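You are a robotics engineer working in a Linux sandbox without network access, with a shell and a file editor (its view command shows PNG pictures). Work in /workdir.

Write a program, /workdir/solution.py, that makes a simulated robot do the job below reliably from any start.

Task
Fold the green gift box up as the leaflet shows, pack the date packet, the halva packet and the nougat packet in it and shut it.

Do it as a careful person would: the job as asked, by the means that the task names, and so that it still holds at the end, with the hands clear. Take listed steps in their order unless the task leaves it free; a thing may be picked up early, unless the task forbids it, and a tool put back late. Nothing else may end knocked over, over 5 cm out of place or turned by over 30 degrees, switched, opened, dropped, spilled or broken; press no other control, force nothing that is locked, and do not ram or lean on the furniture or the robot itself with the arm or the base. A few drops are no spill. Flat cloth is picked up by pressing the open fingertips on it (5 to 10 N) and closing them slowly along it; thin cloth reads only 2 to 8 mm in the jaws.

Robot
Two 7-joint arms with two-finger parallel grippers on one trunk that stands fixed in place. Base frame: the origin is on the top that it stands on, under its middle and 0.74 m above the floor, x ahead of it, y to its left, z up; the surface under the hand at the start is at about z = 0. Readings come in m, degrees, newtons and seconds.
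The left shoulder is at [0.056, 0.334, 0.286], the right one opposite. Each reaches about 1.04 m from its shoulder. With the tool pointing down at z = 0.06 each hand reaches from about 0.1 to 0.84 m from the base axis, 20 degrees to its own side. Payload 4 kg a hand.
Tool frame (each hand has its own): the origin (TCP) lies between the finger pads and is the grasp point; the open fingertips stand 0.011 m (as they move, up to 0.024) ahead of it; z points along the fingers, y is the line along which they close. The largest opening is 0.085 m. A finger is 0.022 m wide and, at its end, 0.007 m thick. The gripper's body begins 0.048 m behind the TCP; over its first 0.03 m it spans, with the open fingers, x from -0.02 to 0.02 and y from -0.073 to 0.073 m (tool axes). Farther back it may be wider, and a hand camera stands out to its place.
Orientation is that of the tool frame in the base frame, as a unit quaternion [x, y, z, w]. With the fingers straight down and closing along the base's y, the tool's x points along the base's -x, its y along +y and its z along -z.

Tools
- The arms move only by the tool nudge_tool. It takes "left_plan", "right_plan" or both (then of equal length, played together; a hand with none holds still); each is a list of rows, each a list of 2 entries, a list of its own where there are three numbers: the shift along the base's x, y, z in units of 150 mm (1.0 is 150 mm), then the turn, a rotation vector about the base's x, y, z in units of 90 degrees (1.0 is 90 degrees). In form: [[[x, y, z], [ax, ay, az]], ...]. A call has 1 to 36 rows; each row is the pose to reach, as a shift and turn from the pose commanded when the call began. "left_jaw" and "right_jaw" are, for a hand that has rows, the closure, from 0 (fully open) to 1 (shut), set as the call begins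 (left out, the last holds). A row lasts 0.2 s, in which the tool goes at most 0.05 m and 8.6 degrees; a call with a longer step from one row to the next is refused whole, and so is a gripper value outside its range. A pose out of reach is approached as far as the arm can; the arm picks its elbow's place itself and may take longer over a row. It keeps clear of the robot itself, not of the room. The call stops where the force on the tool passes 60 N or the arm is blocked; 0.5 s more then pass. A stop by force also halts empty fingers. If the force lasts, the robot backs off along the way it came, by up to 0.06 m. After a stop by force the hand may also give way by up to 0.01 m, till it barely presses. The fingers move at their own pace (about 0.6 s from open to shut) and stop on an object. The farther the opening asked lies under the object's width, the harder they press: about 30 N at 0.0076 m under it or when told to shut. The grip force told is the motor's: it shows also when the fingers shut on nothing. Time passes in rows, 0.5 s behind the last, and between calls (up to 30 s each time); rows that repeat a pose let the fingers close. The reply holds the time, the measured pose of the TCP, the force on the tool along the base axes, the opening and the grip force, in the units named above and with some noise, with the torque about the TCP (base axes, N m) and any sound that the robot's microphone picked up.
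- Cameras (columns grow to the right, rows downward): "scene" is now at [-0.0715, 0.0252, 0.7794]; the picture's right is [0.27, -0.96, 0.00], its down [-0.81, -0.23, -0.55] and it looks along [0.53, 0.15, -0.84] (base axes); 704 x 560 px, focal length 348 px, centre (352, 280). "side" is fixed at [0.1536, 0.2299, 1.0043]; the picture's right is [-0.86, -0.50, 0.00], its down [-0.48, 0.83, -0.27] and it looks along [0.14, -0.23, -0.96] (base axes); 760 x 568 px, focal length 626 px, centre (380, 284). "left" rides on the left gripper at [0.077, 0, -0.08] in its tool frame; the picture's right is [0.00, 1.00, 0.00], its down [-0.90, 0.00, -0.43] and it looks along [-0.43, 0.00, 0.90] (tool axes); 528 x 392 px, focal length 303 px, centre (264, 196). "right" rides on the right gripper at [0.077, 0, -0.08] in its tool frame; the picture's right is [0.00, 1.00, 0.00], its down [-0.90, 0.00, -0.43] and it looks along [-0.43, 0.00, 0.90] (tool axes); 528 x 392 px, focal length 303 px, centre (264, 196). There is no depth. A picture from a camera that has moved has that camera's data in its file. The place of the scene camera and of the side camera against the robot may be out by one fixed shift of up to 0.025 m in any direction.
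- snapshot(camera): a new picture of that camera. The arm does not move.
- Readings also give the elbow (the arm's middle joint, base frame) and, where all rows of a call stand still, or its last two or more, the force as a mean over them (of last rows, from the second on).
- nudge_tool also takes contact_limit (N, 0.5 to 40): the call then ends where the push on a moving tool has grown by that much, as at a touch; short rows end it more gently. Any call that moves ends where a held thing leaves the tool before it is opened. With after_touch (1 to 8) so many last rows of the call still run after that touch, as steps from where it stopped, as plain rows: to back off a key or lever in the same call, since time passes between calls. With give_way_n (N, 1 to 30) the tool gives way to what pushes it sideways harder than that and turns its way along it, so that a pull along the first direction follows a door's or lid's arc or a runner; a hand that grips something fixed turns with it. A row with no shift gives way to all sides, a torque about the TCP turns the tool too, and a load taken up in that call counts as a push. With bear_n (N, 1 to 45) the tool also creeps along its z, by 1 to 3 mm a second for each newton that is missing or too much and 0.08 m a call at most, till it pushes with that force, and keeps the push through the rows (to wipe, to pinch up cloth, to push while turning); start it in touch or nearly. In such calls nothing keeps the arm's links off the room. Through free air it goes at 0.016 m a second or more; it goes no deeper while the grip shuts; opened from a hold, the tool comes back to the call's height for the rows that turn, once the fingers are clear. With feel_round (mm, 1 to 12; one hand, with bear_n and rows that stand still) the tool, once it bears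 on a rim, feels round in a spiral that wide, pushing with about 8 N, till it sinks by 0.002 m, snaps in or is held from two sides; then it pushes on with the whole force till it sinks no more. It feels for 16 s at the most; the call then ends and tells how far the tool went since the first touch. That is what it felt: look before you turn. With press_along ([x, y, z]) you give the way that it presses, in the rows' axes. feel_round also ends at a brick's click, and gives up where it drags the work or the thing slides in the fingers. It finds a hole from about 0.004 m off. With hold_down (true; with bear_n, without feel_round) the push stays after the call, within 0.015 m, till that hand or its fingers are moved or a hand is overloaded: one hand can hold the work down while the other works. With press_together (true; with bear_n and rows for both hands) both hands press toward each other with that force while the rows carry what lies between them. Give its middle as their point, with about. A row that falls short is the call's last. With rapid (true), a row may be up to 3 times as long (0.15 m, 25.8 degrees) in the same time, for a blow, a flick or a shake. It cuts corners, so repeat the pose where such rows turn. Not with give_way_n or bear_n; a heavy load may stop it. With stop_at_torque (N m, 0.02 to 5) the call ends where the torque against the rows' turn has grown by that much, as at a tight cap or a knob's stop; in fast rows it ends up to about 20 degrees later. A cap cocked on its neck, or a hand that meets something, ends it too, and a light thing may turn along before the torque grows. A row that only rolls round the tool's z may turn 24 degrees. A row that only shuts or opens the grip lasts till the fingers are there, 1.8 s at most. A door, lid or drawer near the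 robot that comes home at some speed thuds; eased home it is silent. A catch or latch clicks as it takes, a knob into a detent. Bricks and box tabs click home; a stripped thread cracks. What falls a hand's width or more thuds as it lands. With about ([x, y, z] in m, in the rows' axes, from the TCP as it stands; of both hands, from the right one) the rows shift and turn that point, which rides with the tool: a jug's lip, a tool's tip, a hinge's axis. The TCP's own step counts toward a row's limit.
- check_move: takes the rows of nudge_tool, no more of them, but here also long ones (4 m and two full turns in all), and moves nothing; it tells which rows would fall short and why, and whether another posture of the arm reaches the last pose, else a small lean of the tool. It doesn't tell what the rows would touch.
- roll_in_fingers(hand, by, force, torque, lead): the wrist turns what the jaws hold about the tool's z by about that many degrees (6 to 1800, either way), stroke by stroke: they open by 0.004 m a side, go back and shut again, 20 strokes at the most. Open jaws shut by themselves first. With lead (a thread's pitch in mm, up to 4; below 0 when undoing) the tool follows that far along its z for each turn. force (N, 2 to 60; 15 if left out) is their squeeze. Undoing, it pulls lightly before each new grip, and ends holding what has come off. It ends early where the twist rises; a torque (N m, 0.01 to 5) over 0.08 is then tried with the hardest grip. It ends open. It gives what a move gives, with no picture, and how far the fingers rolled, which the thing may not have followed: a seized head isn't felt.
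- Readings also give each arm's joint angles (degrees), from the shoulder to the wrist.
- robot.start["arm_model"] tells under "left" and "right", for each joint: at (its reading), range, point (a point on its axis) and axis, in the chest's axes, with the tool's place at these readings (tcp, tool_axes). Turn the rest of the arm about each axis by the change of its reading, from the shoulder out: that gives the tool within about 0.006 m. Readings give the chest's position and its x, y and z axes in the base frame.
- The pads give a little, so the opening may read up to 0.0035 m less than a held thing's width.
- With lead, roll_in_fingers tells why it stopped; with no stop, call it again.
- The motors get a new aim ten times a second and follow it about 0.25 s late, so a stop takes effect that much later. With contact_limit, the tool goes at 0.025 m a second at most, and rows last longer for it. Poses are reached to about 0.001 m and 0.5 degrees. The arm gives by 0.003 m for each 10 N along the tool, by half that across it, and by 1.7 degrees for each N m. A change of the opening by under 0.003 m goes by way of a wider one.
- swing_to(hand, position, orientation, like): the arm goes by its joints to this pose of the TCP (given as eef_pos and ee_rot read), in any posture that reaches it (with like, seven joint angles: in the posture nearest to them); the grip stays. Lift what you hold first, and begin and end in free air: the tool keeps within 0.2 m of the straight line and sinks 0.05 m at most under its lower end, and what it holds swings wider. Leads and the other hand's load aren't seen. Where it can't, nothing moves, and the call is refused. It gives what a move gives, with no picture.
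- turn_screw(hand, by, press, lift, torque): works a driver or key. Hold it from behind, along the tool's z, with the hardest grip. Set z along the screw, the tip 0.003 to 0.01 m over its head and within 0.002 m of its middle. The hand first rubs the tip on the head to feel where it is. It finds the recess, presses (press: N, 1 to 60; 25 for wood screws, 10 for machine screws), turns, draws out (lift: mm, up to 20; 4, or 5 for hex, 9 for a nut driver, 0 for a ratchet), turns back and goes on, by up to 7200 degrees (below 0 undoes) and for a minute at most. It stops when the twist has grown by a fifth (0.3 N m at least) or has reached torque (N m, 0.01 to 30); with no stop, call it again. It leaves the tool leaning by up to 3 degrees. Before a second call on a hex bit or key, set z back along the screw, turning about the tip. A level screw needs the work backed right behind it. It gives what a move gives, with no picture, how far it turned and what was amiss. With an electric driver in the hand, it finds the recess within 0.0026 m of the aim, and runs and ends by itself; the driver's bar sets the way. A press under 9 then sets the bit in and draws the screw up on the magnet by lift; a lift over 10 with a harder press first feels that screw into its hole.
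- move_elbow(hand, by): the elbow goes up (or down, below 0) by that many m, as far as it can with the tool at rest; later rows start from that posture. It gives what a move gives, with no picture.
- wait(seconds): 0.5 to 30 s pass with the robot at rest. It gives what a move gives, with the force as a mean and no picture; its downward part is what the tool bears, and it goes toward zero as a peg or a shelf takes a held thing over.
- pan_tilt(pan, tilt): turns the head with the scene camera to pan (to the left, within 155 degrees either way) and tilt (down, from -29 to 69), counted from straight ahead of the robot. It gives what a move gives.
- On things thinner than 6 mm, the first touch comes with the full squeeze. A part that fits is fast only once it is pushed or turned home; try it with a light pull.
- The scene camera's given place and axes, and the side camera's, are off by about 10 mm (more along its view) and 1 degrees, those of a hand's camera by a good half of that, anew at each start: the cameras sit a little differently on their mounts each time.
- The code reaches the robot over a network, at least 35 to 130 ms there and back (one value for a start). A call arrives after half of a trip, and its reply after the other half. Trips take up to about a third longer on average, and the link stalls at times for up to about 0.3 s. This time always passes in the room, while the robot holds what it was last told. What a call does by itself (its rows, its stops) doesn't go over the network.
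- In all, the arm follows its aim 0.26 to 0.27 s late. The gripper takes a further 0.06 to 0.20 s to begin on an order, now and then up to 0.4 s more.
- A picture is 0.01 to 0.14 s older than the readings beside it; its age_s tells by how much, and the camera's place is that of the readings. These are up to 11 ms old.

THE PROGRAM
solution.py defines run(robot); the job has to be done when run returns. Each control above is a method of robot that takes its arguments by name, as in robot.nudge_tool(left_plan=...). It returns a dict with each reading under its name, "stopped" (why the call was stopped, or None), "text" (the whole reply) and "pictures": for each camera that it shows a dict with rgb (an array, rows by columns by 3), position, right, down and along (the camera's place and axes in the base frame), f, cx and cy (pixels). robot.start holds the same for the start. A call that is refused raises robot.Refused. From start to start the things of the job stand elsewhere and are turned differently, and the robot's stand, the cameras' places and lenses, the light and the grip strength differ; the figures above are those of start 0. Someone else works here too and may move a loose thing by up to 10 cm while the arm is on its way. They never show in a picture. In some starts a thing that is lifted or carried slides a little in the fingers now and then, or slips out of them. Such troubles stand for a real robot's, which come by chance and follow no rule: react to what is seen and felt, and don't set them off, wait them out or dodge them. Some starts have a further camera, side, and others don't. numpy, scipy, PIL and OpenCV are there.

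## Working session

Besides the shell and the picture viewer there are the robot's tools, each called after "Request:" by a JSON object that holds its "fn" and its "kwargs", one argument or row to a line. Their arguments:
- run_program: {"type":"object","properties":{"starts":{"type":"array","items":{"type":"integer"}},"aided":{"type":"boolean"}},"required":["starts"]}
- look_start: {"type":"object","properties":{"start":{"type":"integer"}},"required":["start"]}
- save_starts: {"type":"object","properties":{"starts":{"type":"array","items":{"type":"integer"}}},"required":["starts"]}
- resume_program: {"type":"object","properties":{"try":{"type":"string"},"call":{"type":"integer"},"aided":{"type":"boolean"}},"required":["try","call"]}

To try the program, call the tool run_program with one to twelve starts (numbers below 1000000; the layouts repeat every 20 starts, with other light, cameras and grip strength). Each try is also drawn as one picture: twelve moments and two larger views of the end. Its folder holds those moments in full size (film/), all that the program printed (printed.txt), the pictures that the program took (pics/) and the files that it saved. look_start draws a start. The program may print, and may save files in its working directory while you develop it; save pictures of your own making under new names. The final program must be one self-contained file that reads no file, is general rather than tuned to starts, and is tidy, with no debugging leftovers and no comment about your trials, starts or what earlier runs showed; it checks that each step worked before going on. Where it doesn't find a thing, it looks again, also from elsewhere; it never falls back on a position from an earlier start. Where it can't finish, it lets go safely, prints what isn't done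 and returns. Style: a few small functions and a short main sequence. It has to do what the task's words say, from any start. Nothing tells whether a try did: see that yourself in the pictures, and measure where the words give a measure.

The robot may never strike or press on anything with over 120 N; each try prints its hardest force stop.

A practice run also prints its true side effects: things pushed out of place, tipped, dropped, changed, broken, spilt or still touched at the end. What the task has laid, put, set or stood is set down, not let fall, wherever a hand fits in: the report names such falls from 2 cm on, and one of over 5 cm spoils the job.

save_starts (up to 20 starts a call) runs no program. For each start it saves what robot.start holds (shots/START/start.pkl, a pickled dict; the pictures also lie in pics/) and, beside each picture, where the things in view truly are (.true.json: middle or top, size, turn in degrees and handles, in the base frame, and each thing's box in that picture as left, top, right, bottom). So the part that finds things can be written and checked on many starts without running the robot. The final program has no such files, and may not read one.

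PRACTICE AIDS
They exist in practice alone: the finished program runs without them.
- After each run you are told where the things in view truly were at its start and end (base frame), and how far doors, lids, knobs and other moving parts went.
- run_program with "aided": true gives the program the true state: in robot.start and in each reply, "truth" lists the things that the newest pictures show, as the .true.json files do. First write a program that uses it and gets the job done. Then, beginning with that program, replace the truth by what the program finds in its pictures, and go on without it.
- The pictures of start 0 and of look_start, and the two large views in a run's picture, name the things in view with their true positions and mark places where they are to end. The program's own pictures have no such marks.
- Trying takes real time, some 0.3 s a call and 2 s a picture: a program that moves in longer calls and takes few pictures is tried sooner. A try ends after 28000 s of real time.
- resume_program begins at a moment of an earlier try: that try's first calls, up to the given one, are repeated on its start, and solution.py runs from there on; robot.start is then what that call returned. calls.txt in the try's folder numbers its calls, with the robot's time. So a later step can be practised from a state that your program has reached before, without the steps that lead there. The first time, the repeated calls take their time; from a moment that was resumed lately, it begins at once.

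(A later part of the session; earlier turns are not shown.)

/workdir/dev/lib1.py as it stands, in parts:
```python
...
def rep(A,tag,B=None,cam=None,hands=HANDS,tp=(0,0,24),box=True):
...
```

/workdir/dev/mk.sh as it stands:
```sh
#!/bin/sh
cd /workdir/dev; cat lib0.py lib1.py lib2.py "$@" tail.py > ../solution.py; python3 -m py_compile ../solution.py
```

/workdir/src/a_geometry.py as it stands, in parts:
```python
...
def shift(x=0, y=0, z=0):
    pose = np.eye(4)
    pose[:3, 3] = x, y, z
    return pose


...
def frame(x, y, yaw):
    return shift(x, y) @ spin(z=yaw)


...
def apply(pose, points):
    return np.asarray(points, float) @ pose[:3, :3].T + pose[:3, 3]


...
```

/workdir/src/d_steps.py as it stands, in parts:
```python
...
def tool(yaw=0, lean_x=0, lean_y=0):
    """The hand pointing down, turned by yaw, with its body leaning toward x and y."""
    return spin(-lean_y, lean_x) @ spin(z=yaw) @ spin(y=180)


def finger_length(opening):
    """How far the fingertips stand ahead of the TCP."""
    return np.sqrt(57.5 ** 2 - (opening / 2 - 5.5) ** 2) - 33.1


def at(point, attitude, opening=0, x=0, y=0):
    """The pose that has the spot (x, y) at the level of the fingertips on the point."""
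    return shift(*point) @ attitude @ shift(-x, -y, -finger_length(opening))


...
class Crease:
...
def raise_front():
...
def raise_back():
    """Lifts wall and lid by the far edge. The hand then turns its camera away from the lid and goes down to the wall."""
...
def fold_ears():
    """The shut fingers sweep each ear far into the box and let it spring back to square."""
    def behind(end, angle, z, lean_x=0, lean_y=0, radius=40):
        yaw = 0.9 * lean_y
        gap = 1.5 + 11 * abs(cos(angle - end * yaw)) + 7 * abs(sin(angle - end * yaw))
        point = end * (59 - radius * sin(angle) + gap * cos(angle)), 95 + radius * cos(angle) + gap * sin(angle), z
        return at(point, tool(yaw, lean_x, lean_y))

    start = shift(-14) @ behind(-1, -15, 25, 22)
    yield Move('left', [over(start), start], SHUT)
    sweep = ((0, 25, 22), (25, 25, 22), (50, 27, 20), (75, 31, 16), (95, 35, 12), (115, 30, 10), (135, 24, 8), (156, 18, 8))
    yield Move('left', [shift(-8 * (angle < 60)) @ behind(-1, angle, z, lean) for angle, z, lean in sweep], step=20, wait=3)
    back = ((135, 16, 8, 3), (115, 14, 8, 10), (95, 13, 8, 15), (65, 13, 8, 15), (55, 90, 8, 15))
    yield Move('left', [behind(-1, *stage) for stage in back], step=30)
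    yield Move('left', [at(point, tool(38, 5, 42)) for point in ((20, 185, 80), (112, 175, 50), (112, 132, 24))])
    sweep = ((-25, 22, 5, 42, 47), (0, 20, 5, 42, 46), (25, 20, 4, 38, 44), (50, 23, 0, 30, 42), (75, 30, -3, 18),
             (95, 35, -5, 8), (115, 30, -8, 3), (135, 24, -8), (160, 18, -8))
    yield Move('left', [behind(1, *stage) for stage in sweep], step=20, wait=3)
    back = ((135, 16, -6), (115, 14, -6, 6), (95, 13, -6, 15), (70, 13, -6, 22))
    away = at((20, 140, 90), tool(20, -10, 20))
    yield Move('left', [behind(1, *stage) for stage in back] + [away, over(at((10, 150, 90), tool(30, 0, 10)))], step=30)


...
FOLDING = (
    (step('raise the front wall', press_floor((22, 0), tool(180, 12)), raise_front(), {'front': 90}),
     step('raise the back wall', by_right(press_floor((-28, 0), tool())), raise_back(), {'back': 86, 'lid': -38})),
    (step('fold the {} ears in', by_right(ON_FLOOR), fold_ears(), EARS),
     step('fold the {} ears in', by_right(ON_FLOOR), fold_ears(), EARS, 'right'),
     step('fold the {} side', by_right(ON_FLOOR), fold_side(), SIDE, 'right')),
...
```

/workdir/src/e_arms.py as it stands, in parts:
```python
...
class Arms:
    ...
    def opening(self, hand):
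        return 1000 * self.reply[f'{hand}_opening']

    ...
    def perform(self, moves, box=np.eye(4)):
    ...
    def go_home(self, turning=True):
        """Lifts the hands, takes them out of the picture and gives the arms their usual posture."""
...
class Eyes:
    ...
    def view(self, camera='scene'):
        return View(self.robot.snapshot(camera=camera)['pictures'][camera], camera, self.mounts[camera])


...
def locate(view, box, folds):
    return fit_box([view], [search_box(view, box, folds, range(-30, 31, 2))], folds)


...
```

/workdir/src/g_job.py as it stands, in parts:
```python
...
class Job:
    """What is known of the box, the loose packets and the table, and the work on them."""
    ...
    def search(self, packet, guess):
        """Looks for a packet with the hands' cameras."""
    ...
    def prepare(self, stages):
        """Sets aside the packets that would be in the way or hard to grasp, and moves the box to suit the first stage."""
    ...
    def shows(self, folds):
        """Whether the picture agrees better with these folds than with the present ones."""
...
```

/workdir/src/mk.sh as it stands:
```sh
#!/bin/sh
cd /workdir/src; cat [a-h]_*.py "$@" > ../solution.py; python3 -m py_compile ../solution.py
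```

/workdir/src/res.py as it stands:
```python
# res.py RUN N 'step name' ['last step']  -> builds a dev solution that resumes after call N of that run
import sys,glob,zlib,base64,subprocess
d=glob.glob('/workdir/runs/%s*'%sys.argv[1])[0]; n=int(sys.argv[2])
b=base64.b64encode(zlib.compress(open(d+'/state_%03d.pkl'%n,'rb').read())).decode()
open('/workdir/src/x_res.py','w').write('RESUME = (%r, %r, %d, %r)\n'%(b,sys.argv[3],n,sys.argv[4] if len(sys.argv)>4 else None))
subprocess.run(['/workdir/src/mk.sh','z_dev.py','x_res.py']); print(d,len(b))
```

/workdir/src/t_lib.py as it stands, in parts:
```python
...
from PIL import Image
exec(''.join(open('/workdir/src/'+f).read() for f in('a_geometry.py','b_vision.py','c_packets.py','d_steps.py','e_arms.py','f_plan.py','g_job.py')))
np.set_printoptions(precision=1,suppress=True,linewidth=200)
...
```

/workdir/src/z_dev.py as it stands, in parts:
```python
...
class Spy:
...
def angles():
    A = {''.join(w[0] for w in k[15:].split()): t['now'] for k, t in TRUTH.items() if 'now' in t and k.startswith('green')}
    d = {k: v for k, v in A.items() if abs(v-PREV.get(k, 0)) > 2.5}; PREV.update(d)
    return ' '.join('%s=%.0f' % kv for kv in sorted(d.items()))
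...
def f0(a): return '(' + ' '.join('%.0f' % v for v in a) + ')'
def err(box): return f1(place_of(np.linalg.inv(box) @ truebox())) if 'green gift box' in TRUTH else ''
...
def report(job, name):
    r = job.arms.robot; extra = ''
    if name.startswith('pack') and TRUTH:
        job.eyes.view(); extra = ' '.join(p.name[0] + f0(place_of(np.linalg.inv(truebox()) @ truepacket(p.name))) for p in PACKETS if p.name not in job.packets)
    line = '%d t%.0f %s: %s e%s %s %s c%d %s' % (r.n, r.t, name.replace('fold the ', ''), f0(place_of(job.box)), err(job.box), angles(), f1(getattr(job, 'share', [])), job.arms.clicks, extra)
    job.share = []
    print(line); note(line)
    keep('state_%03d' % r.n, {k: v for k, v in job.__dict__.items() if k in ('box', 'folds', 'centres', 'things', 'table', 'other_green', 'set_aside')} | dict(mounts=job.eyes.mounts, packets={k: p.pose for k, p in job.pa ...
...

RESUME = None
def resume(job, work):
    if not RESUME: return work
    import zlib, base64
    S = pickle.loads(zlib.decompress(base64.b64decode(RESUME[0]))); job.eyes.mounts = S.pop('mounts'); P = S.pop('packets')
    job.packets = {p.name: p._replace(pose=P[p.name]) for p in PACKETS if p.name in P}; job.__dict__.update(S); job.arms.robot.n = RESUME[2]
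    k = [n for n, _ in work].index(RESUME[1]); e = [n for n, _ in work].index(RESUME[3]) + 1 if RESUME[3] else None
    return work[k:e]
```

View /workdir/v/m.png

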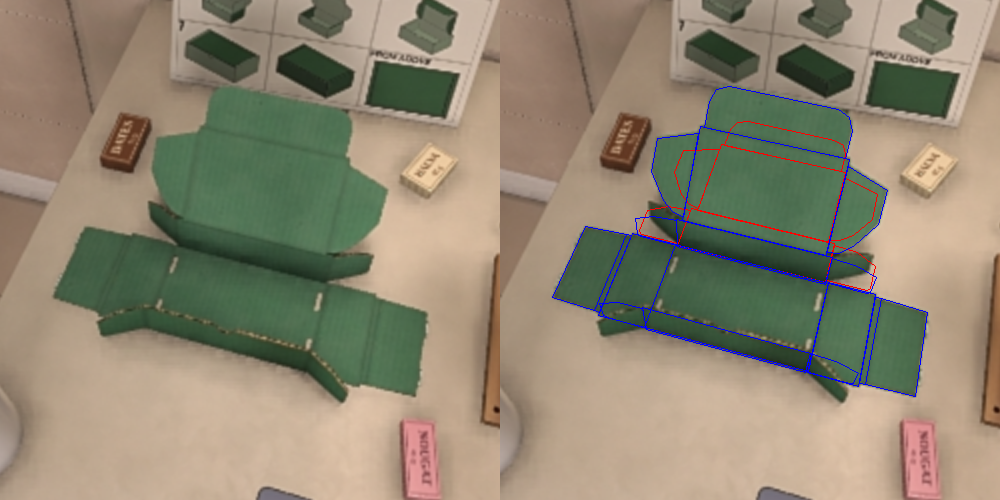

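```bash
cd /workdir/src; python3 - <<'EOF'
s=open('d_steps.py').read()
s=s.replace("raise_front(), {'front': 90}),","raise_front(),\n          {'front': 90, 'left front ear': -29, 'right front ear': -29}),")
s=s.replace("raise_back(), {'back': 86, 'lid': -38})),","raise_back(),\n          {'back': 86, 'lid': -38, 'left back ear': -37, 'right back ear': -37})),")
open('d_steps.py','w').write(s)
import pickle
S=pickle.load(open('../runs/037_start0/state_053.pkl','rb')); S['folds'].update({'left front ear': -29, 'right front ear': -29}); pickle.dump(S,open('../runs/037_start0/state_053.pkl','wb'))
EOF
python3 res.py 037 53 'raise the back wall'
```

```text
/workdir/runs/037_start0 29064
```

Request:
{"fn": "resume_program", "kwargs": {
  "try": "037_start0",
  "call": 53,
  "aided": true
}}

```text
start 0: the program ran to its end; ended at 713 s after 209 calls; force stops 1, the hardest at 60 N; side effects: none; picture: runs/038_start0/film.png
truly, at the start (base frame, m): green gift box middle [0.296, 0.107, 0.002], turned -93.0 degrees; date packet middle [0.484, 0.315, 0.011], turned 0.0 degrees; green gift box inside top [0.3, 0.107, 0.003], turned -93.0 degrees; halva packet middle [0.55, -0.092, 0.01], turned -25.0 degrees; nougat packet middle [0.166, -0.127, 0.01], turned -169.0 degrees; brass thumb nut middle [0.495, -0.205, 0.007], turned 0.0 degrees; green gift box right lid wing middle [0.466, -0.01, 0.002], turned to 0.0 degrees (shut 90.0, open 0.0); tea glass middle [0.42, -0.28, 0.038], turned 0.0 degrees; green gift box right back ear middle [0.376, -0.018, 0.002], turned to 0.0 degrees (shut 90.0, open 0.0); wooden handle bar middle [0.335, -0.2, 0.007], turned 0.0 degrees; tea glass middle [0.5, -0.285, 0.038], turned 0.0 degrees; green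 gift box right inner wall middle [0.286, -0.084, 0.002], turned to 0.0 degrees (shut 90.0, open 0.0); green gift box right wall top middle [0.287, -0.053, 0.002], turned to 0.0 degrees (shut 90.0, open 0.0); green gift box left lid wing middle [0.477, 0.206, 0.002], turned to 0.0 degrees (shut 90.0, open 0.0); green gift box right outer wall middle [0.289, -0.02, 0.002], turned to -0.0 degrees (shut 90.0, open 0.0); green gift box left back ear middle [0.388, 0.223, 0.002], turned to 0.0 degrees (shut 90.0, open 0.0)
truly, at the end (base frame, m): green gift box middle [0.387, 0.007, 0.002], turned -89.0 degrees; date packet middle [0.49, 0.315, 0.011], turned 1.0 degrees; green gift box inside top [0.391, 0.007, 0.003], turned -89.0 degrees; halva packet middle [0.55, -0.092, 0.01], turned -25.0 degrees; nougat packet middle [0.166, -0.127, 0.01], turned -169.0 degrees; tea glass middle [0.42, -0.28, 0.038], turned 0.0 degrees; green gift box right inner wall middle [0.389, -0.115, 0.063], turned to 1.6 degrees (shut 90.0, open 0.0); green gift box right wall top middle [0.389, -0.136, 0.039], turned to 93.6 degrees (shut 90.0, open 0.0); wooden handle bar middle [0.335, -0.2, 0.007], turned 0.0 degrees; tea glass middle [0.422, -0.36, 0.038], turned 0.0 degrees; green gift box right front ear middle [0.318, -0.114, 0.028], turned to -19.1 degrees (shut 90.0, open 0.0); green gift box right outer wall middle [0.389, -0.115, 0.019], turned to 36.6 degrees (shut 90.0, open 0.0); tea glass middle [0.5, -0.285, 0.038], turned 0.0 degrees; green gift box right lid wing middle [0.505, -0.1, 0.094], turned to -0.0 degrees (shut 90.0, open 0.0); wooden tea carrier middle [0.29, -0.405, 0.065], turned -90.0 degrees; green gift box right back ear middle [0.466, -0.11, 0.026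], turned to -29.6 degrees (shut 90.0, open 0.0)
truly, parts that move: green gift box right lid wing turns from 90 (shut) to 0 (open) degrees: 0 at the start, 0 to 0 on the way, -0 at the end; green gift box right back ear turns from 90 (shut) to 0 (open) degrees: 0 at the start, -58.4 to 0 on the way, -29.6 at the end; green gift box right inner wall turns from 90 (shut) to 0 (open) degrees: 0 at the start, 0 to 11.6 on the way, 1.6 at the end; green gift box right wall top turns from 90 (shut) to 0 (open) degrees: 0 at the start, 0 to 155.5 on the way, 93.6 at the end; green gift box left lid wing turns from 90 (shut) to 0 (open) degrees: 0 at the start, 0 to 0 on the way, -0 at the end; green gift box right outer wall turns from 90 (shut) to 0 (open) degrees: -0 at the start, -0 to 86 on the way, 36.6 at the end; green gift box left back ear turns from 90 (shut) to 0 (open) degrees: 0 at the start, -58.4 to 0.2 on the way, -29.6 at the end; green gift box left inner wall turns from 90 (shut) to 0 (open) degrees: 0 at the start, 0 to 0.5 on the way, 0.4 at the end
79 t239 raise the back wall: (291 103 -0) e(-0.6 -0.3 0.0) bw=86 fw=92 l=-39 lbe=-32 lfe=-31 rbe=-32 rfe=-31 (0.9 2347.0) c0 
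  80 tow (345 100 0) off (0 0 -0)
108 t332 left ears in: (360 103 -9) e(0.0 -0.6 0.0) bw=81 lfe=-1 (0.6 217.0) c0 
  109 tow (360 100 0) off (1 -2 -0)
stopped in row 3 (left hand): the force on the tool passed its limit at 60 N (the readings are from after the stop); the commanded pose is now the measured one; trying again
  126 recovered
132 t409 right ears in: (386 101 12) e(-0.6 -0.3 0.4) lfe=-8 rfe=-7 (0.5 277.0) c0 
161 t473 right side: (385 102 11) e(0.6 -1.1 0.8) fw=78 rfe=-16 row=37 rwt=88 (0.7 1813.0) c0 
  162 tow (390 60 0) off (1 -5 -0)
  171 search halva (550 -93 156)
Stopped: the card does not stay folded. Not done: fold the left side, fold the left wing, fold the right wing, fold the flap, pack the date packet, pack the halva packet, pack the nougat packet, shut the lid.
```

```bash
cd /workdir/src; cat > lv.py <<'EOF'
import sys,re,glob,numpy as np
d=glob.glob('/workdir/runs/%s*'%sys.argv[1])[0]; a,b=int(sys.argv[2]),int(sys.argv[3]); J=len(sys.argv)>4
last={}
for l in open(d+'/log.txt'):
    if l.startswith('####'):
        if last.get('in'): print(l.strip()[:120])
        continue
    n=int(l.split()[0]); last['in']=a<=n<=b
    if not last['in']: continue
    head,t=l.split(' | ',1); o='%d %s %s'%(n,head.split()[1][:5],head.split()[2][2:])
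    m=re.search(r"_jaw': ([\d.]+)",head)
    if m: o+=' j%.0f'%(85*(1-float(m.group(1))))
    for h in('left','right'):
        g=lambda k:np.array(eval(re.search(h+'_'+k+r': ([^;]*)',t).group(1)))
        if h+'_eef_pos' in t:
            p=g('eef_pos')*1000; f=g('ft_force')
            if np.abs(p-last.get(h,0)).max()>1.5 or np.abs(f).max()>3 or m:
                o+=' %s(%.0f %.0f %.0f) o%.0f'%(h[0].upper(),*p,g('opening')*1000)+(' F(%.0f %.0f %.0f)'%tuple(f) if np.abs(f).max()>2.5 else '')+(' q%s'%g('joint angles').astype(int) if J else '')
            last[h]=p
    extra=[x for x in t.strip().split('; ') if not re.match(r'(left|right)_|time|chest|head|taken',x)]
    print(o,' '.join(extra)[:170])
EOF
python3 lv.py 038 88 126
```

```text
88 snaps None 
#### tow (345 100 0) off (0 0 -0)
89 snaps None 
90 nudge 289.7 j4 L(350 520 250) o85 R(347 40 54) o4 right joints allow a turn about the tool's z of: [100.0, -360.0]
91 nudge 290.6 R(348 39 29) o4 F(0 -0 4) right joints allow a turn about the tool's z of: [100.0, -360.0]
92 nudge 292.4 R(350 40 28) o4 F(-2 -6 29) right joints allow a turn about the tool's z of: [100.0, -360.0]
93 snaps None 
94 nudge 298.3 j4 L(258 231 87) o4 R(350 40 28) o4 F(-3 -7 29) left joints allow a turn about the tool's z of: [110.0, -360.0]
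95 nudge 299.1 j4 L(258 231 48) o4 R(350 40 28) o4 F(-3 -6 28) left joints allow a turn about the tool's z of: [110.0, -360.0]
96 nudge 302.1 L(318 166 44) o4 F(-2 2 6) R(354 41 28) o1 F(3 -4 29) left joints allow a turn about the tool's z of: [100.0, -360.0]
97 wait 305.8 L(318 166 43) o4 F(-2 1 5) R(354 41 28) o1 F(1 -5 28) 
98 nudge 308.0 L(314 234 114) o4 R(355 42 28) o0 F(4 -2 31) left joints allow a turn about the tool's z of: [110.0, -360.0]
99 nudge 310.6 L(460 246 41) o4 R(355 42 28) o0 F(3 -3 31) left joints allow a turn about the tool's z of: [80.0, -360.0]
100 nudge 314.4 L(374 162 43) o4 R(355 42 28) o0 F(3 -3 32) left joints allow a turn about the tool's z of: [100.0, -360.0]
101 wait 318.0 R(355 43 28) o0 F(3 -2 32) 
102 nudge 321.8 L(355 254 244) o4 R(355 43 28) o0 F(2 -2 32) left joints allow a turn about the tool's z of: [120.0, -320.0]
103 nudge 322.9 R(348 40 54) o4 right joints allow a turn about the tool's z of: [100.0, -360.0] stopped in row 3 (right hand): the held thing left the tool the commanded pose is now the measured one
104 nudge 324.5 R(346 39 240) o4 right joints allow a turn about the tool's z of: [60.0, -360.0]
105 nudge 328.8 L(349 519 250) o4 R(328 -253 248) o4 left joints allow a turn about the tool's z of: [170.0, -250.0] right joints allow a turn about the tool's z of: [200.0, -140.0]
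106 swing 331.4 
107 swing 332.3 R(330 -250 250) o4 
108 snaps None 
#### 108 t332 left ears in: (360 103 -9) e(0.0 -0.6 0.0) bw=81 lfe=-1 (0.6 217.0) c0
109 snaps None 
110 nudge 347.8 j26 L(350 520 250) o4 R(297 84 56) o26 right joints allow a turn about the tool's z of: [250.0, -210.0]
111 nudge 349.7 j0 L(350 520 250) o4 R(297 84 57) o3 right joints allow a turn about the tool's z of: [250.0, -210.0]
112 nudge 351.7 R(301 70 57) o3 right joints allow a turn about the tool's z of: [260.0, -200.0]
113 nudge 354.2 j26 L(350 520 250) o4 R(301 69 244) o26 right joints allow a turn about the tool's z of: [260.0, -200.0]
114 nudge 356.8 R(331 -251 250) o26 left joints allow a turn about the tool's z of: [100.0, -260.0] right joints allow a turn about the tool's z of: [200.0, -140.0]
115 swing 357.6 
116 swing 358.6 
117 snaps None 
#### tow (360 100 0) off (1 -2 -0)
118 snaps None 
119 nudge 379.5 j4 L(364 156 55) o4 R(330 -250 250) o26 left joints allow a turn about the tool's z of: [350.0, -130.0]
120 nudge 380.3 L(364 156 30) o4 left joints allow a turn about the tool's z of: [350.0, -130.0]
121 nudge 382.1 L(366 155 28) o4 F(-2 1 30) left joints allow a turn about the tool's z of: [350.0, -140.0]
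122 snaps None 
123 nudge 388.2 j4 L(366 155 28) o4 F(-2 0 31) R(273 -31 49) o4 F(-2 1 6) right joints allow a turn about the tool's z of: [360.0, -100.0]
124 nudge 390.6 L(371 157 28) o1 F(4 5 30) R(336 34 45) o4 F(-2 -3 7) right joints allow a turn about the tool's z of: [360.0, -100.0]
125 wait 394.2 L(371 157 28) o1 F(3 4 30) R(335 34 44) o2 F(-1 -2 6) 
126 nudge 395.3 R(338 27 45) o4 F(0 -1 3) right joints allow a turn about the tool's z of: [360.0, -100.0] stops so far: 1, the hardest at 60 N stopped in row 3 (left hand): the force on the tool passed its limit
```

```bash
cd /workdir/dev; ls -t | head -20; grep -n "def fold_ears\|def ears" -A32 $(grep -l "def fold_ears\|def ears" *.py | head -1) | head -70
```

```text
e22.py
lib3.py
e21.py
lib6.py
dry.py
e20.py
reach.py
e19.py
lib5.py
e18.py
lib2.py
lib0.py
lib4.py
ear_plan.py
e17.py
e16.py
e15.py
e14.py
lib1.py
lay.py
11:def ears(A,B,s,over,wait):
12-    h=WORK[s]; R=lambda t:rep(A,t,B,hands=(h,))
13-    E=lambda su,phi,**k:earpose(B,su,s,phi,**k)
14-    A.move(**{h:[B.at([-95,s*135,100],tool(0)),B.at([-95,s*135,12],tool(0,-6))]},jaw={h:1})
15-    A.move(**{h:[E(-1,p,lu=lu,z=z) for p,lu,z in ((0,-6,14),(25,-6,18),(50,-6,24),(75,-3,30),(100,0,32),(125,0,32),(over[0],0,32))]},step=0.02); R('over'); A.last=A.r.wait(seconds=wait[0])
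16-    A.move(**{h:[E(-1,p) for p in (120,95,70,50)]+[E(-1,50,z=90)]},step=0.03); R('free')
17-    T=tool(0,0,s*40)
18-    A.move(**{h:[B.at([20,s*185,80],T),B.at([95,s*180,55],T),B.at([95,s*142,22],T)]}); R('behind')
19-    A.move(**{h:[E(1,p,lu=lu,lv=lv,r=r,z=z) for p,lu,lv,r,z in ((0,0,40,46,22),(25,0,38,44,24),(50,0,30,42,27),(75,-5,20,40,30),(100,-12,12,40,32),(125,-12,8,40,32),(over[1],-12,5,40,32))]},step=0.02); R('over'); A.last=A.r.wait(seconds=wait[1])
20-    A.move(**{h:[E(1,p,lu=-10,lv=lv) for p,lv in ((120,8),(95,14),(70,22))]+[B.at([20,s*140,90],tool(0,-10,s*20))]},step=0.03); R('free')
21-def rollpt(th,s_):
22-    return np.array([1+7*sind(th/2)+s_*sind(th)-1.5*cosd(th),59.5+7*cosd(th/2)+s_*cosd(th)+1.5*sind(th)])
23-def side(A,B,s):
24-    h=WORK[s]; R=lambda t:rep(A,t+' w%.1f'%(A.last[h+'_opening']*1000),B,hands=(h,))
25-    F=sub(B,0,s*98,-s*90); w=56; L=123; yaw=90+s*90; sg=-s
26-    M=lambda W,**k:A.move(**{h:W},**k)
27-    M([B.at([0,s*200,110],tool(45)),two(F,(-L-5,60),(-L-14,60),w,0,0,yaw),two(F,(-L-5,8),(-L-14,8),w,0,0,yaw)],jaw={h:jaw(w)})
28-    M(handover(F,L,w,0,yaw,5,10),step=0.008,turn=4); R('handover')
29-    M([carry(F,L,a,10,n,w,0,l,yaw) for a,l,n in ((8,4,5),(14,8,5),(22,12,5),(35,15,4),(50,15,3),(65,15,2))]+[two(F,onface(80,106),onface(80,106),w,0,15,yaw)],step=0.02); R('80')
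30-    def I(p,t,y,lean,w=w,edge=1):
31-        T=tool(yaw-t,-lean); c=np.array([p[0]-edge*(11*cosd(t)+3.5*sind(t)),y,p[1]])
32-        return F.at(c,T,(0,sg*(w/2+3.5),tipz(w)))
33-    M([I(onface(80,106),t,31.5*cosd(t),15) for t in (30,60,90)]); R('turned')
34-    M([I(rollpt(th,42),90,0,15) for th in (0,25,50,75)],step=0.015); R('75')
35-    M([I(rollpt(th,42),90,0,15) for th in (90,105)],step=0.015); R('105')
36-    for th,s_,lean in ((125,44,10),(145,46,6),(160,49,2)):
37-        p=rollpt(th,s_); w2=(p[0]+1.5)/cosd(lean)
38-        M([I(p,90,0,lean,w2,-1)]*2,jaw={h:jaw(w2)},step=0.01); R('%d'%th)
39-    for x,z,w2 in ((15,12,19),(10,10,15),(6,7,12),(5,4,11)):
40-        M([I((x,z),90,0,-6,w2,-1)]*3,jaw={h:jaw(w2)},step=0.01); R('x%d'%x); print(snd(A))
41-    M([F.at([5,0,12],tool(yaw-90))]*3,jaw={h:jaw(25)}); R('open')
42-    M([F.at([5,0,100],tool(yaw-90))]); R('up'); A.snap(h)
43-def snd(A): return [l for l in A.last['text'].split('\n') if l and not l.startswith(('left','right','chest','head','time','stops'))]
```

```bash
cd /workdir/src; cat >> z_dev.py <<'EOF'
def slow(job, moves, cams=('scene',), first=0, last=99, every=1):
    """perform, with a picture and a line after each waypoint"""
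    k = 0; A = job.arms
    for move in moves:
        for i, pose in enumerate(move.path):
            if k > last: return
            A.perform([move._replace(path=[pose], wait=move.wait * (i == len(move.path) - 1), push=move.push)], job.box); rep = A.reply; k += 1
            if k > first and k % every == 0:
                for c in cams: cv2.imwrite('s_%02d_%s.png' % (k, c), A.robot.snapshot(camera=c)['pictures'][c]['rgb'][..., ::-1])
                tip = apply(np.linalg.inv(job.box) @ A.pose(move.hand), (0, 0, finger_length(A.opening(move.hand))))
                print(k, 'c%d' % A.robot.n, 'tip', f0(tip), 'F', f0(rep[move.hand + '_ft_force']), 'e', err(job.box), angles())
EOF
cat > x2.py <<'EOF'
def run(robot):
    job = Job(Spy(robot)); resume(job, [(RESUME[1], 0)])
    job.box = locate(job.eyes.view(), frame(345,100,0), job.folds); angles()
    step = FOLDING[1][0]
    job.arms.perform(step.hold, job.box)
    slow(job, step.work, ('scene', 'right'), 1, 11)
EOF
sed -i "s#subprocess.run(\['/workdir/src/mk.sh','z_dev.py','x_res.py'\])#subprocess.run(['/workdir/src/mk.sh','z_dev.py','x_res.py']+os.environ.get('X','').split())#; s/^import sys,glob/import os,sys,glob/" res.py; X=x2.py python3 res.py 038 79 'fold the left ears in'; sed -n '84,90p' ../runs/038_start0/calls.txt
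```

```text
/workdir/runs/038_start0 29208
84 262.6 s nudge_tool
85 265.0 s nudge_tool
86 265.9 s swing_to
87 266.9 s swing_to
88 267.0 s snapshot
89 271.3 s snapshot
90 289.7 s nudge_tool
```

Request:
{"fn": "resume_program", "kwargs": {
  "try": "038_start0",
  "call": 88,
  "aided": true
}}

```text
start 0: the program crashed; ended at 297 s after 5 calls; force stops 0; side effects: gift box is still touched; picture: runs/039_start0/film.png
truly, at the start (base frame, m): green gift box middle [0.296, 0.107, 0.002], turned -93.0 degrees; date packet middle [0.484, 0.315, 0.011], turned 0.0 degrees; green gift box inside top [0.3, 0.107, 0.003], turned -93.0 degrees; halva packet middle [0.55, -0.092, 0.01], turned -25.0 degrees; nougat packet middle [0.166, -0.127, 0.01], turned -169.0 degrees; brass thumb nut middle [0.495, -0.205, 0.007], turned 0.0 degrees; green gift box right lid wing middle [0.466, -0.01, 0.002], turned to 0.0 degrees (shut 90.0, open 0.0); tea glass middle [0.42, -0.28, 0.038], turned 0.0 degrees; green gift box right back ear middle [0.376, -0.018, 0.002], turned to 0.0 degrees (shut 90.0, open 0.0); wooden handle bar middle [0.335, -0.2, 0.007], turned 0.0 degrees; tea glass middle [0.5, -0.285, 0.038], turned 0.0 degrees; green gift box right inner wall middle [0.286, -0.084, 0.002], turned to 0.0 degrees (shut 90.0, open 0.0); green gift box right wall top middle [0.287, -0.053, 0.002], turned to 0.0 degrees (shut 90.0, open 0.0); green gift box left lid wing middle [0.477, 0.206, 0.002], turned to 0.0 degrees (shut 90.0, open 0.0); green gift box right outer wall middle [0.289, -0.02, 0.002], turned to -0.0 degrees (shut 90.0, open 0.0); green gift box left back ear middle [0.388, 0.223, 0.002], turned to 0.0 degrees (shut 90.0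, open 0.0)
truly, at the end (base frame, m): green gift box middle [0.241, 0.124, 0.002], turned -66.0 degrees; date packet middle [0.484, 0.315, 0.011], turned 0.0 degrees; green gift box inside top [0.245, 0.125, 0.003], turned -66.0 degrees; halva packet middle [0.55, -0.092, 0.01], turned -25.0 degrees; nougat packet middle [0.166, -0.127, 0.01], turned -169.0 degrees; green gift box right outer wall middle [0.293, 0.007, 0.002], turned to 0.0 degrees (shut 90.0, open 0.0); green gift box right back ear middle [0.352, 0.04, 0.028], turned to -0.1 degrees (shut 90.0, open 0.0); green gift box back wall middle [0.304, 0.151, 0.029], turned to 72.1 degrees (shut 90.0, open 0.0); green gift box front wall middle [0.187, 0.099, 0.03], turned to 88.8 degrees (shut 90.0, open 0.0); green gift box right front ear middle [0.223, -0.013, 0.029], turned to -30.6 degrees (shut 90.0, open 0.0); green gift box right wall top middle [0.306, -0.022, 0.002], turned to -0.0 degrees (shut 90.0, open 0.0); green gift box right inner wall middle [0.319, -0.051, 0.002], turned to -0.0 degrees (shut 90.0, open 0.0); green gift box right lid wing middle [0.388, 0.07, 0.104], turned to 0.0 degrees (shut 90.0, open 0.0); green gift box lid middle [0.343, 0.169, 0.103], turned to -18.7 degrees (shut 90.0, open 0.0); green gift box left outer wall middle [0.19, 0.24, 0.002], turned to -0.0 degrees (shut 90.0, open 0.0); green gift box left back ear middle [0.254, 0.262, 0.028], turned to 0.1 degrees (shut 90.0, open 0.0)
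truly, parts that move: green gift box right lid wing turns from 90 (shut) to 0 (open) degrees: 0 at the start, 0 to 0 on the way, 0 at the end; green gift box right back ear turns from 90 (shut) to 0 (open) degrees: 0 at the start, -0.1 to 0 on the way, -0.1 at the end; green gift box right inner wall turns from 90 (shut) to 0 (open) degrees: 0 at the start, 0 to 0 on the way, -0 at the end; green gift box right wall top turns from 90 (shut) to 0 (open) degrees: 0 at the start, 0 to 0 on the way, -0 at the end; green gift box left lid wing turns from 90 (shut) to 0 (open) degrees: 0 at the start, 0 to 0.5 on the way, 0.5 at the end; green gift box right outer wall turns from 90 (shut) to 0 (open) degrees: -0 at the start, -0 to 0.2 on the way, 0 at the end; green gift box left back ear turns from 90 (shut) to 0 (open) degrees: 0 at the start, 0 to 0.2 on the way, 0.1 at the end; green gift box front wall turns from 90 (shut) to 0 (open) degrees: 91.7 at the start, 88.8 to 91.7 on the way, 88.8 at the end
Traceback (most recent call last):
  File "solution.py", line 1251, in run
    slow(job, step.work, ('scene', 'right'), 1, 11)
    ~~~~^^^^^^^^^^^^^^^^^^^^^^^^^^^^^^^^^^^^^^^^^^^
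  File "solution.py", line 1240, in slow
    A.perform([move._replace(path=[pose], wait=move.wait * (i == len(move.path) - 1), push=move.push)], job.box); rep = A.reply; k += 1
    ~~~~~~~~~^^^^^^^^^^^^^^^^^^^^^^^^^^^^^^^^^^^^^^^^^^^^^^^^^^^^^^^^^^^^^^^^^^^^^^^^^^^^^^^^^^^^^^^^^^^^^^^^^^^
  File "solution.py", line 715, in perform
    self.go({move.hand: path}, move.step, move.opening)
    ~~~~~~~^^^^^^^^^^^^^^^^^^^^^^^^^^^^^^^^^^^^^^^^^^^^
  File "solution.py", line 708, in go
    raise Trouble(stop or 'a hand cannot get where it should')
<run_path>.Trouble: a hand cannot get where it should
```

View /workdir/runs/039_start0/film.png

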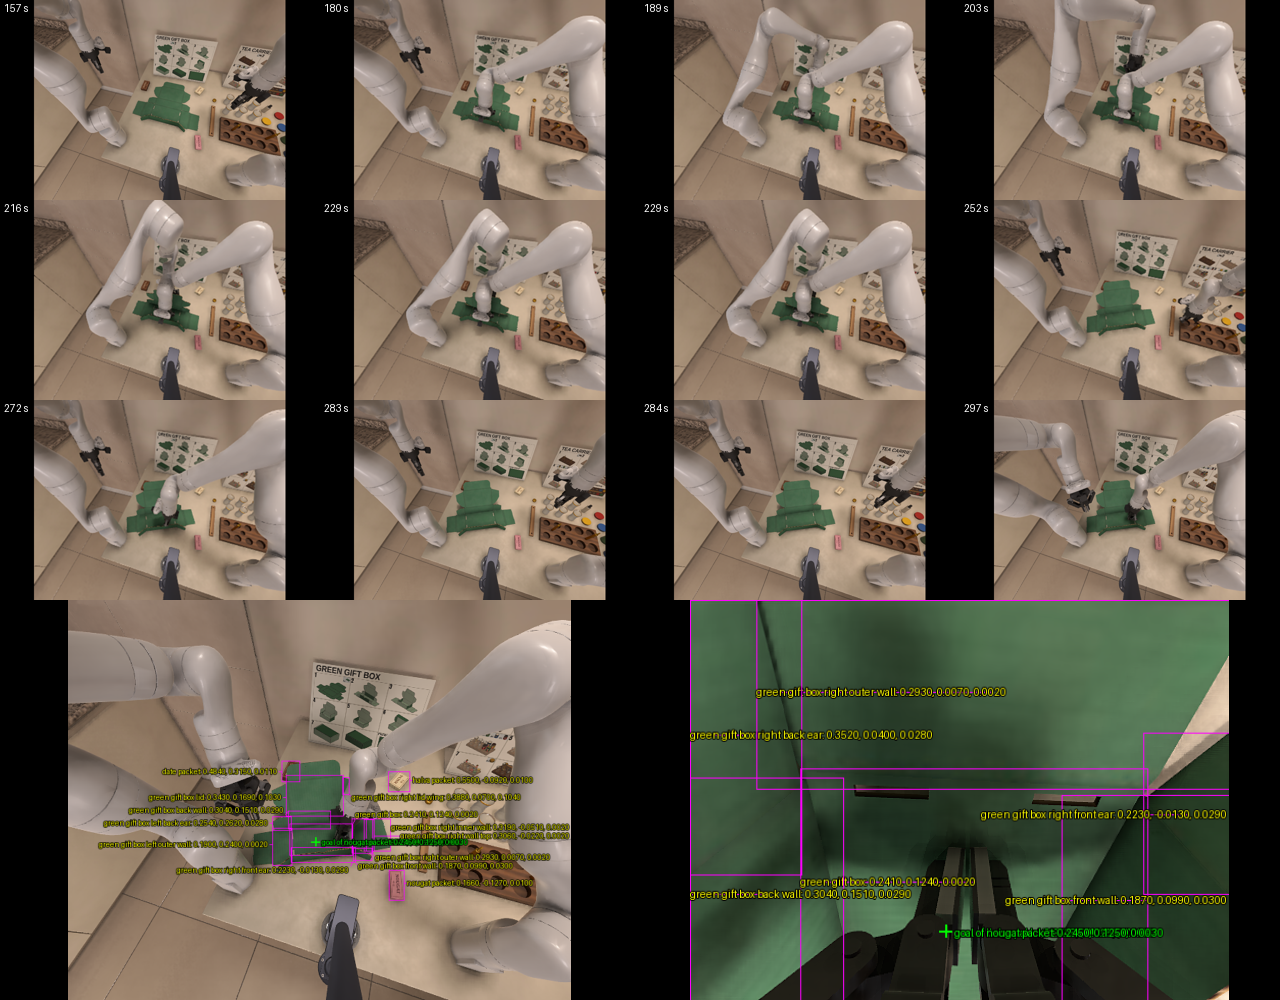

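```bash
cd /workdir/runs; diff <(head -88 038_start0/calls.txt) <(head -88 039_start0/calls.txt) | head; tail -7 039_start0/calls.txt; ls 039_start0 039_start0/film
```

```text
56,88c56,88
< 56 180.6 s nudge_tool
< 57 182.4 s nudge_tool
< 58 182.5 s snapshot
< 59 188.3 s nudge_tool
< 60 189.3 s nudge_tool
< 61 193.2 s nudge_tool
< 62 196.6 s nudge_tool
< 63 198.0 s nudge_tool
< 64 199.1 s nudge_tool
87 283.3 s swing_to
88 283.4 s snapshot
89 283.6 s snapshot
90 288.9 s nudge_tool
91 289.7 s nudge_tool
92 291.6 s nudge_tool
93 296.5 s nudge_tool
039_start0:
calls.txt
film
film.png
pics
printed.txt
solution.py

039_start0/film:
00_157s.png
01_180s.png
02_189s.png
03_203s.png
04_216s.png
05_229s.png
06_229s.png
07_252s.png
08_272s.png
09_283s.png
10_284s.png
11_297s.png
```

```bash
cd /workdir/dev; cat e22.py | head -40; grep -n "def hold\|def press\|def pinch" -A9 lib*.py | cut -c1-220 | head -60; grep -ln "ears(" e*.py; grep -h "ears(" e1[4-9].py e2*.py | cut -c1-260 | tail -4
```

```text
def run(robot):
    A=Arms(robot); B=truebox(robot.start)
    front(A,B)
    F=sub(B,-59,0,0); w=85
    Q=lambda a,l=20:two(F,onface(a,45),onface(a,45),w,0,l)
    A.move(right=[two(F,(-35,50),(-35,50),w,0,30)]+[Q(a) for a in (90,110,130,150,160)],step=0.02); rep(A,'again',B,hands=())
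    A.last=robot.wait(seconds=30); rep(A,'held',B,hands=('right',))
    A.move(right=[Q(150),Q(130),Q(110,25),Q(90,30),Q(70,40)],step=0.03); rep(A,'rest',B,hands=())
    A.last=robot.wait(seconds=20); rep(A,'later',B,hands=()); print(angles(A.last)['fw'])
lib2.py:22:def press(A,h,F,p,T,tp=(0,0,24),n=30):
lib2.py-23-    A.move(**{h:[F.at([p[0],p[1],5],T,tp)]})
lib2.py-24-    A.move(**{h:[F.at([p[0],p[1],5],T,tp)]*6},bear_n=n,hold_down=True,press_along=[0,0,-1],check=False)
lib2.py-25-def stride(F,a,r0,r1,w,lean,yaw=0,lift=10):
lib2.py-26-    P=lambda r,o=0:np.array(onface(a,r,1.5+o))
lib2.py-27-    return [two(F,p,q,w,0,lean,yaw) for p,q in ((P(r0),P(r0,lift)),(P(r0),P(r1,lift)),(P(r0),P(r1)),(P(r0,lift),P(r1)),(P(r1,lift),P(r1)),(P(r1),P(r1)))]
--
lib3.py:5:def hold(A,B,s):
lib3.py-6-    h=WORK[-s]; H=tool(0,6,-s*15)
lib3.py-7-    A.move(**{h:[B.at([5,-s*45,110],H),B.at([5,-s*45,30],H)]},jaw={h:SHUT}); press(A,h,B,(5,-s*45),H)
lib3.py-8-def park(A,B,s):
lib3.py-9-    h=WORK[s]; p=B.local(A.pose(h))
lib3.py-10-    A.move(**{h:[B.at([p[0],p[1],110],B.R.inv()*A.cmd[h][1]),B.at([-20,s*200,130],tool(0))]})
lib3.py-11-def ears(A,B,s,over,wait):
lib3.py-12-    h=WORK[s]; R=lambda t:rep(A,t,B,hands=(h,))
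lib3.py-13-    E=lambda su,phi,**k:earpose(B,su,s,phi,**k)
lib3.py-14-    A.move(**{h:[B.at([-95,s*135,100],tool(0)),B.at([-95,s*135,12],tool(0,-6))]},jaw={h:1})
--
lib5.py:7:def pinch(A,B,s,w=6,z=25):
lib5.py-8-    h=WORK[s]; T=tool(0)
lib5.py-9-    A.move(**{h:[B.at([0,s*94.5,100],T),B.at([0,s*94.5,z],T)]},jaw={h:jaw(30)})
lib5.py-10-    A.move(**{h:[B.at([0,s*94.5,z],T)]*4},jaw={h:jaw(w)}); rep(A,'pinch w%.1f g%.1f'%(A.last[h+'_opening']*1000,A.last[h+'_gripper_force']),B,hands=(h,))
--
lib6.py:59:def pinch(A,B,s,u=0,w=2,z=25,lean=0):
lib6.py-60-    h=WORK[s]; T=tool(0,lean)
lib6.py-61-    A.move(**{h:[B.at([u,s*94.5,100],T),B.at([u,s*94.5,z],T)]},jaw={h:jaw(30)})
lib6.py-62-    A.move(**{h:[B.at([u,s*94.5,z],T)]*4},jaw={h:jaw(w)}); rep(A,'pinch w%.1f g%.1f'%(A.last[h+'_opening']*1000,A.last[h+'_gripper_force']),B,hands=(h,))
lib6.py-63-def unpinch(A,B,s):
lib6.py-64-    h=WORK[s]; p=B.local(A.pose(h)); T=B.R.inv()*A.cmd[h][1]
lib6.py-65-    A.move(**{h:[A.cmd[h]]*2},jaw={h:jaw(26)}); A.move(**{h:[B.at([p[0],p[1],100],T),B.at([p[0],s*180,200],tool(0))]})
e14.py
e16.py
e18.py
e19.py
    hold(A,B,-1); ears(A,B,-1,(140,150),(4,4)); side(A,B,-1); A.snap('side')
    hold(A,B,-1); ears(A,B,-1); side(A,B,-1); A.snap('side')
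    hold(A,B,1); ears(A,B,1); side(A,B,1); seat(A,B,1); A.snap('side')
    ears(A,B,1); joints(A); side(A,B,1); seat(A,B,1); A.snap('side')
```

```bash
cd /workdir/src; python3 - <<'EOF'
s=open('d_steps.py').read()
s=s.replace("start = shift(-14) @ behind(-1, -15, 25, 22)","start = at((-122, 130, 25), tool(0, 22))")
open('d_steps.py','w').write(s)
s=open('z_dev.py').read()
s=s.replace("    if not RESUME: return work\n","    if not RESUME: return work[:[n for n, _ in work].index(LAST) + 1] if LAST else work\n").replace("RESUME = None","RESUME = LAST = None")
s+='''SLOW = {}
_fold = Job.fold
def fold(job, step, later):
    if step.name not in SLOW: return _fold(job, step, later)
    job.prepare(later); report(job, 'ready'); job.arms.perform(step.hold, job.box)
    slow(job, step.work, *SLOW[step.name]); job.arms.go_home(); job.shows({**job.folds, **step.folds}); job.folds = {**job.folds, **step.folds}
Job.fold = fold
'''
open('z_dev.py','w').write(s)
EOF
cat > x2.py <<'EOF'
LAST='fold the left ears in'
SLOW[LAST]=(('scene','right'),1,99)
EOF
./mk.sh z_dev.py x2.py
```

```text
(no output)
```

Request:
{"fn": "run_program", "kwargs": {
  "starts": [0],
  "aided": true
}}

```text
start 0: the program ran to its end; ended at 395 s after 208 calls; force stops 0; side effects: none; picture: runs/040_start0/film.png
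truly, at the start (base frame, m): green gift box middle [0.296, 0.107, 0.002], turned -93.0 degrees; date packet middle [0.484, 0.315, 0.011], turned 0.0 degrees; green gift box inside top [0.3, 0.107, 0.003], turned -93.0 degrees; halva packet middle [0.55, -0.092, 0.01], turned -25.0 degrees; nougat packet middle [0.166, -0.127, 0.01], turned -169.0 degrees; brass thumb nut middle [0.495, -0.205, 0.007], turned 0.0 degrees; green gift box right lid wing middle [0.466, -0.01, 0.002], turned to 0.0 degrees (shut 90.0, open 0.0); tea glass middle [0.42, -0.28, 0.038], turned 0.0 degrees; green gift box right back ear middle [0.376, -0.018, 0.002], turned to 0.0 degrees (shut 90.0, open 0.0); wooden handle bar middle [0.335, -0.2, 0.007], turned 0.0 degrees; tea glass middle [0.5, -0.285, 0.038], turned 0.0 degrees; green gift box right inner wall middle [0.286, -0.084, 0.002], turned to 0.0 degrees (shut 90.0, open 0.0); green gift box right wall top middle [0.287, -0.053, 0.002], turned to 0.0 degrees (shut 90.0, open 0.0); green gift box left lid wing middle [0.477, 0.206, 0.002], turned to 0.0 degrees (shut 90.0, open 0.0); green gift box right outer wall middle [0.289, -0.02, 0.002], turned to -0.0 degrees (shut 90.0, open 0.0); green gift box left back ear middle [0.388, 0.223, 0.002], turned to 0.0 degrees (shut 90.0, open 0.0)
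truly, at the end (base frame, m): green gift box middle [0.361, 0.102, 0.002], turned -100.0 degrees; date packet middle [0.494, 0.316, 0.011], turned 2.0 degrees; green gift box inside top [0.365, 0.101, 0.003], turned -100.0 degrees; halva packet middle [0.55, -0.092, 0.01], turned -25.0 degrees; nougat packet middle [0.166, -0.127, 0.01], turned -169.0 degrees; tea glass middle [0.42, -0.28, 0.038], turned 0.0 degrees; wooden handle bar middle [0.335, -0.2, 0.007], turned 0.0 degrees; tea glass middle [0.422, -0.36, 0.038], turned 0.0 degrees; tea glass middle [0.5, -0.285, 0.038], turned 0.0 degrees; wooden tea carrier middle [0.29, -0.405, 0.065], turned -90.0 degrees; green gift box right inner wall middle [0.329, -0.087, 0.002], turned to -0.0 degrees (shut 90.0, open 0.0); brass thumb nut middle [0.495, -0.205, 0.007], turned 0.0 degrees; green gift box right lid wing middle [0.451, -0.023, 0.099], turned to 0.0 degrees (shut 90.0, open 0.0); tea glass middle [0.502, -0.365, 0.038], turned 0.0 degrees; tea glass middle [0.42, -0.44, 0.038], turned 0.0 degrees; green gift box right wall top middle [0.334, -0.055, 0.002], turned to -0.0 degrees (shut 90.0, open 0.0)
truly, parts that move: green gift box right lid wing turns from 90 (shut) to 0 (open) degrees: 0 at the start, 0 to 0 on the way, 0 at the end; green gift box right back ear turns from 90 (shut) to 0 (open) degrees: 0 at the start, -58.7 to 0.2 on the way, -31.8 at the end; green gift box right inner wall turns from 90 (shut) to 0 (open) degrees: 0 at the start, 0 to 0 on the way, -0 at the end; green gift box right wall top turns from 90 (shut) to 0 (open) degrees: 0 at the start, 0 to 0 on the way, -0 at the end; green gift box left lid wing turns from 90 (shut) to 0 (open) degrees: 0 at the start,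 0 to 0.1 on the way, 0 at the end; green gift box right outer wall turns from 90 (shut) to 0 (open) degrees: -0 at the start, -0 to 2.3 on the way, 0.3 at the end; green gift box left back ear turns from 90 (shut) to 0 (open) degrees: 0 at the start, -58.7 to 0.3 on the way, -31.8 at the end; green gift box left inner wall turns from 90 (shut) to 0 (open) degrees: 0 at the start, 0 to 0.5 on the way, 0.5 at the end
25 t51 look at the table: (296 107 -3) e(0.1 0.2 -0.2)  () c0 
  26 tow (285 100 0) off (6 3 -1)
53 t157 raise the front wall: (295 102 -1) e(-0.2 -0.3 0.1) fw=90 lfe=-25 rfe=-25 (1.0 2725.0) c0 
  54 tow (285 100 0) off (0 -1 -0)
88 t273 raise the back wall: (285 100 -0) e(0.2 0.3 0.2) bw=86 l=-38 lbe=-32 rbe=-32 (0.9 2350.0) c0 
  89 tow (345 100 0) off (0 1 -0)
98 t304 ready: (346 101 -0) e(-0.5 0.2 0.1) bw=83 () c0 
2 c105 tip (-122 131 25) F (1 0 0) e (0.5 0.2 0.1) 
3 c108 tip (-79 135 24) F (-0 -1 1) e (0.5 0.2 0.1) fw=96 lfe=-0
4 c111 tip (-63 139 25) F (-2 -1 3) e (0.5 0.2 0.1) fw=103 lfe=13
5 c114 tip (-47 134 27) F (-5 4 2) e (4.5 1.2 -1.9) fw=112 low=-4 lwt=3
6 c117 tip (-27 120 31) F (-5 6 2) e (12.5 1.2 -5.9) fw=122 low=-7
7 c120 tip (-18 102 35) F (-0 1 2) e (14.5 0.2 -7.9) fw=129 lfe=-0 low=0 lwt=0
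8 c123 tip (-18 90 31) F (-1 1 2) e (14.5 0.2 -7.9) fw=135
9 c126 tip (-22 77 26) F (-3 2 2) e (14.5 0.2 -7.9) fw=138 lfe=-9
10 c130 tip (-31 64 20) F (-2 1 3) e (14.5 0.2 -7.9) lfe=-4
11 c133 tip (-24 73 20) F (-7 -4 8) e (16.5 1.2 -8.9) fw=142 lfe=-18
12 c136 tip (-20 85 19) F (-8 -7 13) e (17.5 1.2 -8.9) lfe=-21
13 c139 tip (-21 98 17) F (-8 -7 11) e (17.5 1.2 -8.9) 
14 c142 tip (-28 118 14) F (-2 -2 5) e (17.5 1.2 -9.9) fw=126 lfe=1
15 c145 tip (-32 128 89) F (0 -1 0) e (17.5 1.2 -9.9) fw=90
16 c148 tip (21 185 80) F (-0 1 0) e (17.5 1.2 -9.9) 
17 c151 tip (111 173 49) F (-0 0 -0) e (17.5 1.2 -9.9) 
18 c154 tip (113 131 22) F (1 0 -0) e (17.5 1.2 -9.9) 
19 c157 tip (91 133 21) F (-1 -0 0) e (17.5 1.2 -9.9) 
20 c160 tip (74 141 19) F (-0 0 0) e (17.5 1.2 -9.9) 
21 c163 tip (53 141 20) F (-0 0 -0) e (17.5 1.2 -9.9) 
22 c166 tip (36 133 23) F (0 0 0) e (17.5 1.2 -9.9) 
23 c169 tip (24 119 29) F (-0 -0 -1) e (16.5 1.2 -9.9) 
24 c172 tip (18 101 34) F (0 0 0) e (16.5 2.2 -9.9) 
25 c175 tip (18 89 29) F (0 -0 -0) e (16.5 2.2 -9.9) 
26 c178 tip (22 77 23) F (-1 1 0) e (16.5 2.2 -9.9) 
27 c182 tip (33 61 17) F (-1 0 -0) e (16.5 2.2 -9.9) 
28 c185 tip (21 76 16) F (-0 0 -1) e (16.5 2.2 -9.9) 
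29 c188 tip (19 88 15) F (1 -1 -0) e (16.5 2.2 -9.9) 
30 c191 tip (18 102 13) F (-1 0 -0) e (16.5 2.2 -9.9) 
31 c194 tip (26 123 14) F (1 -0 1) e (16.5 2.2 -9.9) 
32 c197 tip (20 141 91) F (-0 -1 -0) e (16.5 2.2 -9.9) 
33 c200 tip (10 150 221) F (-0 0 1) e (16.5 2.2 -9.9) 
34 c204 tip (-4 -57 218) F (-0 -0 0) e (15.5 1.2 -9.9) 
208 t394 left ears in: (361 102 -10) e(-0.4 -0.3 -0.3)  (0.7 199.0) c0 
The box is folded, packed and shut.
```

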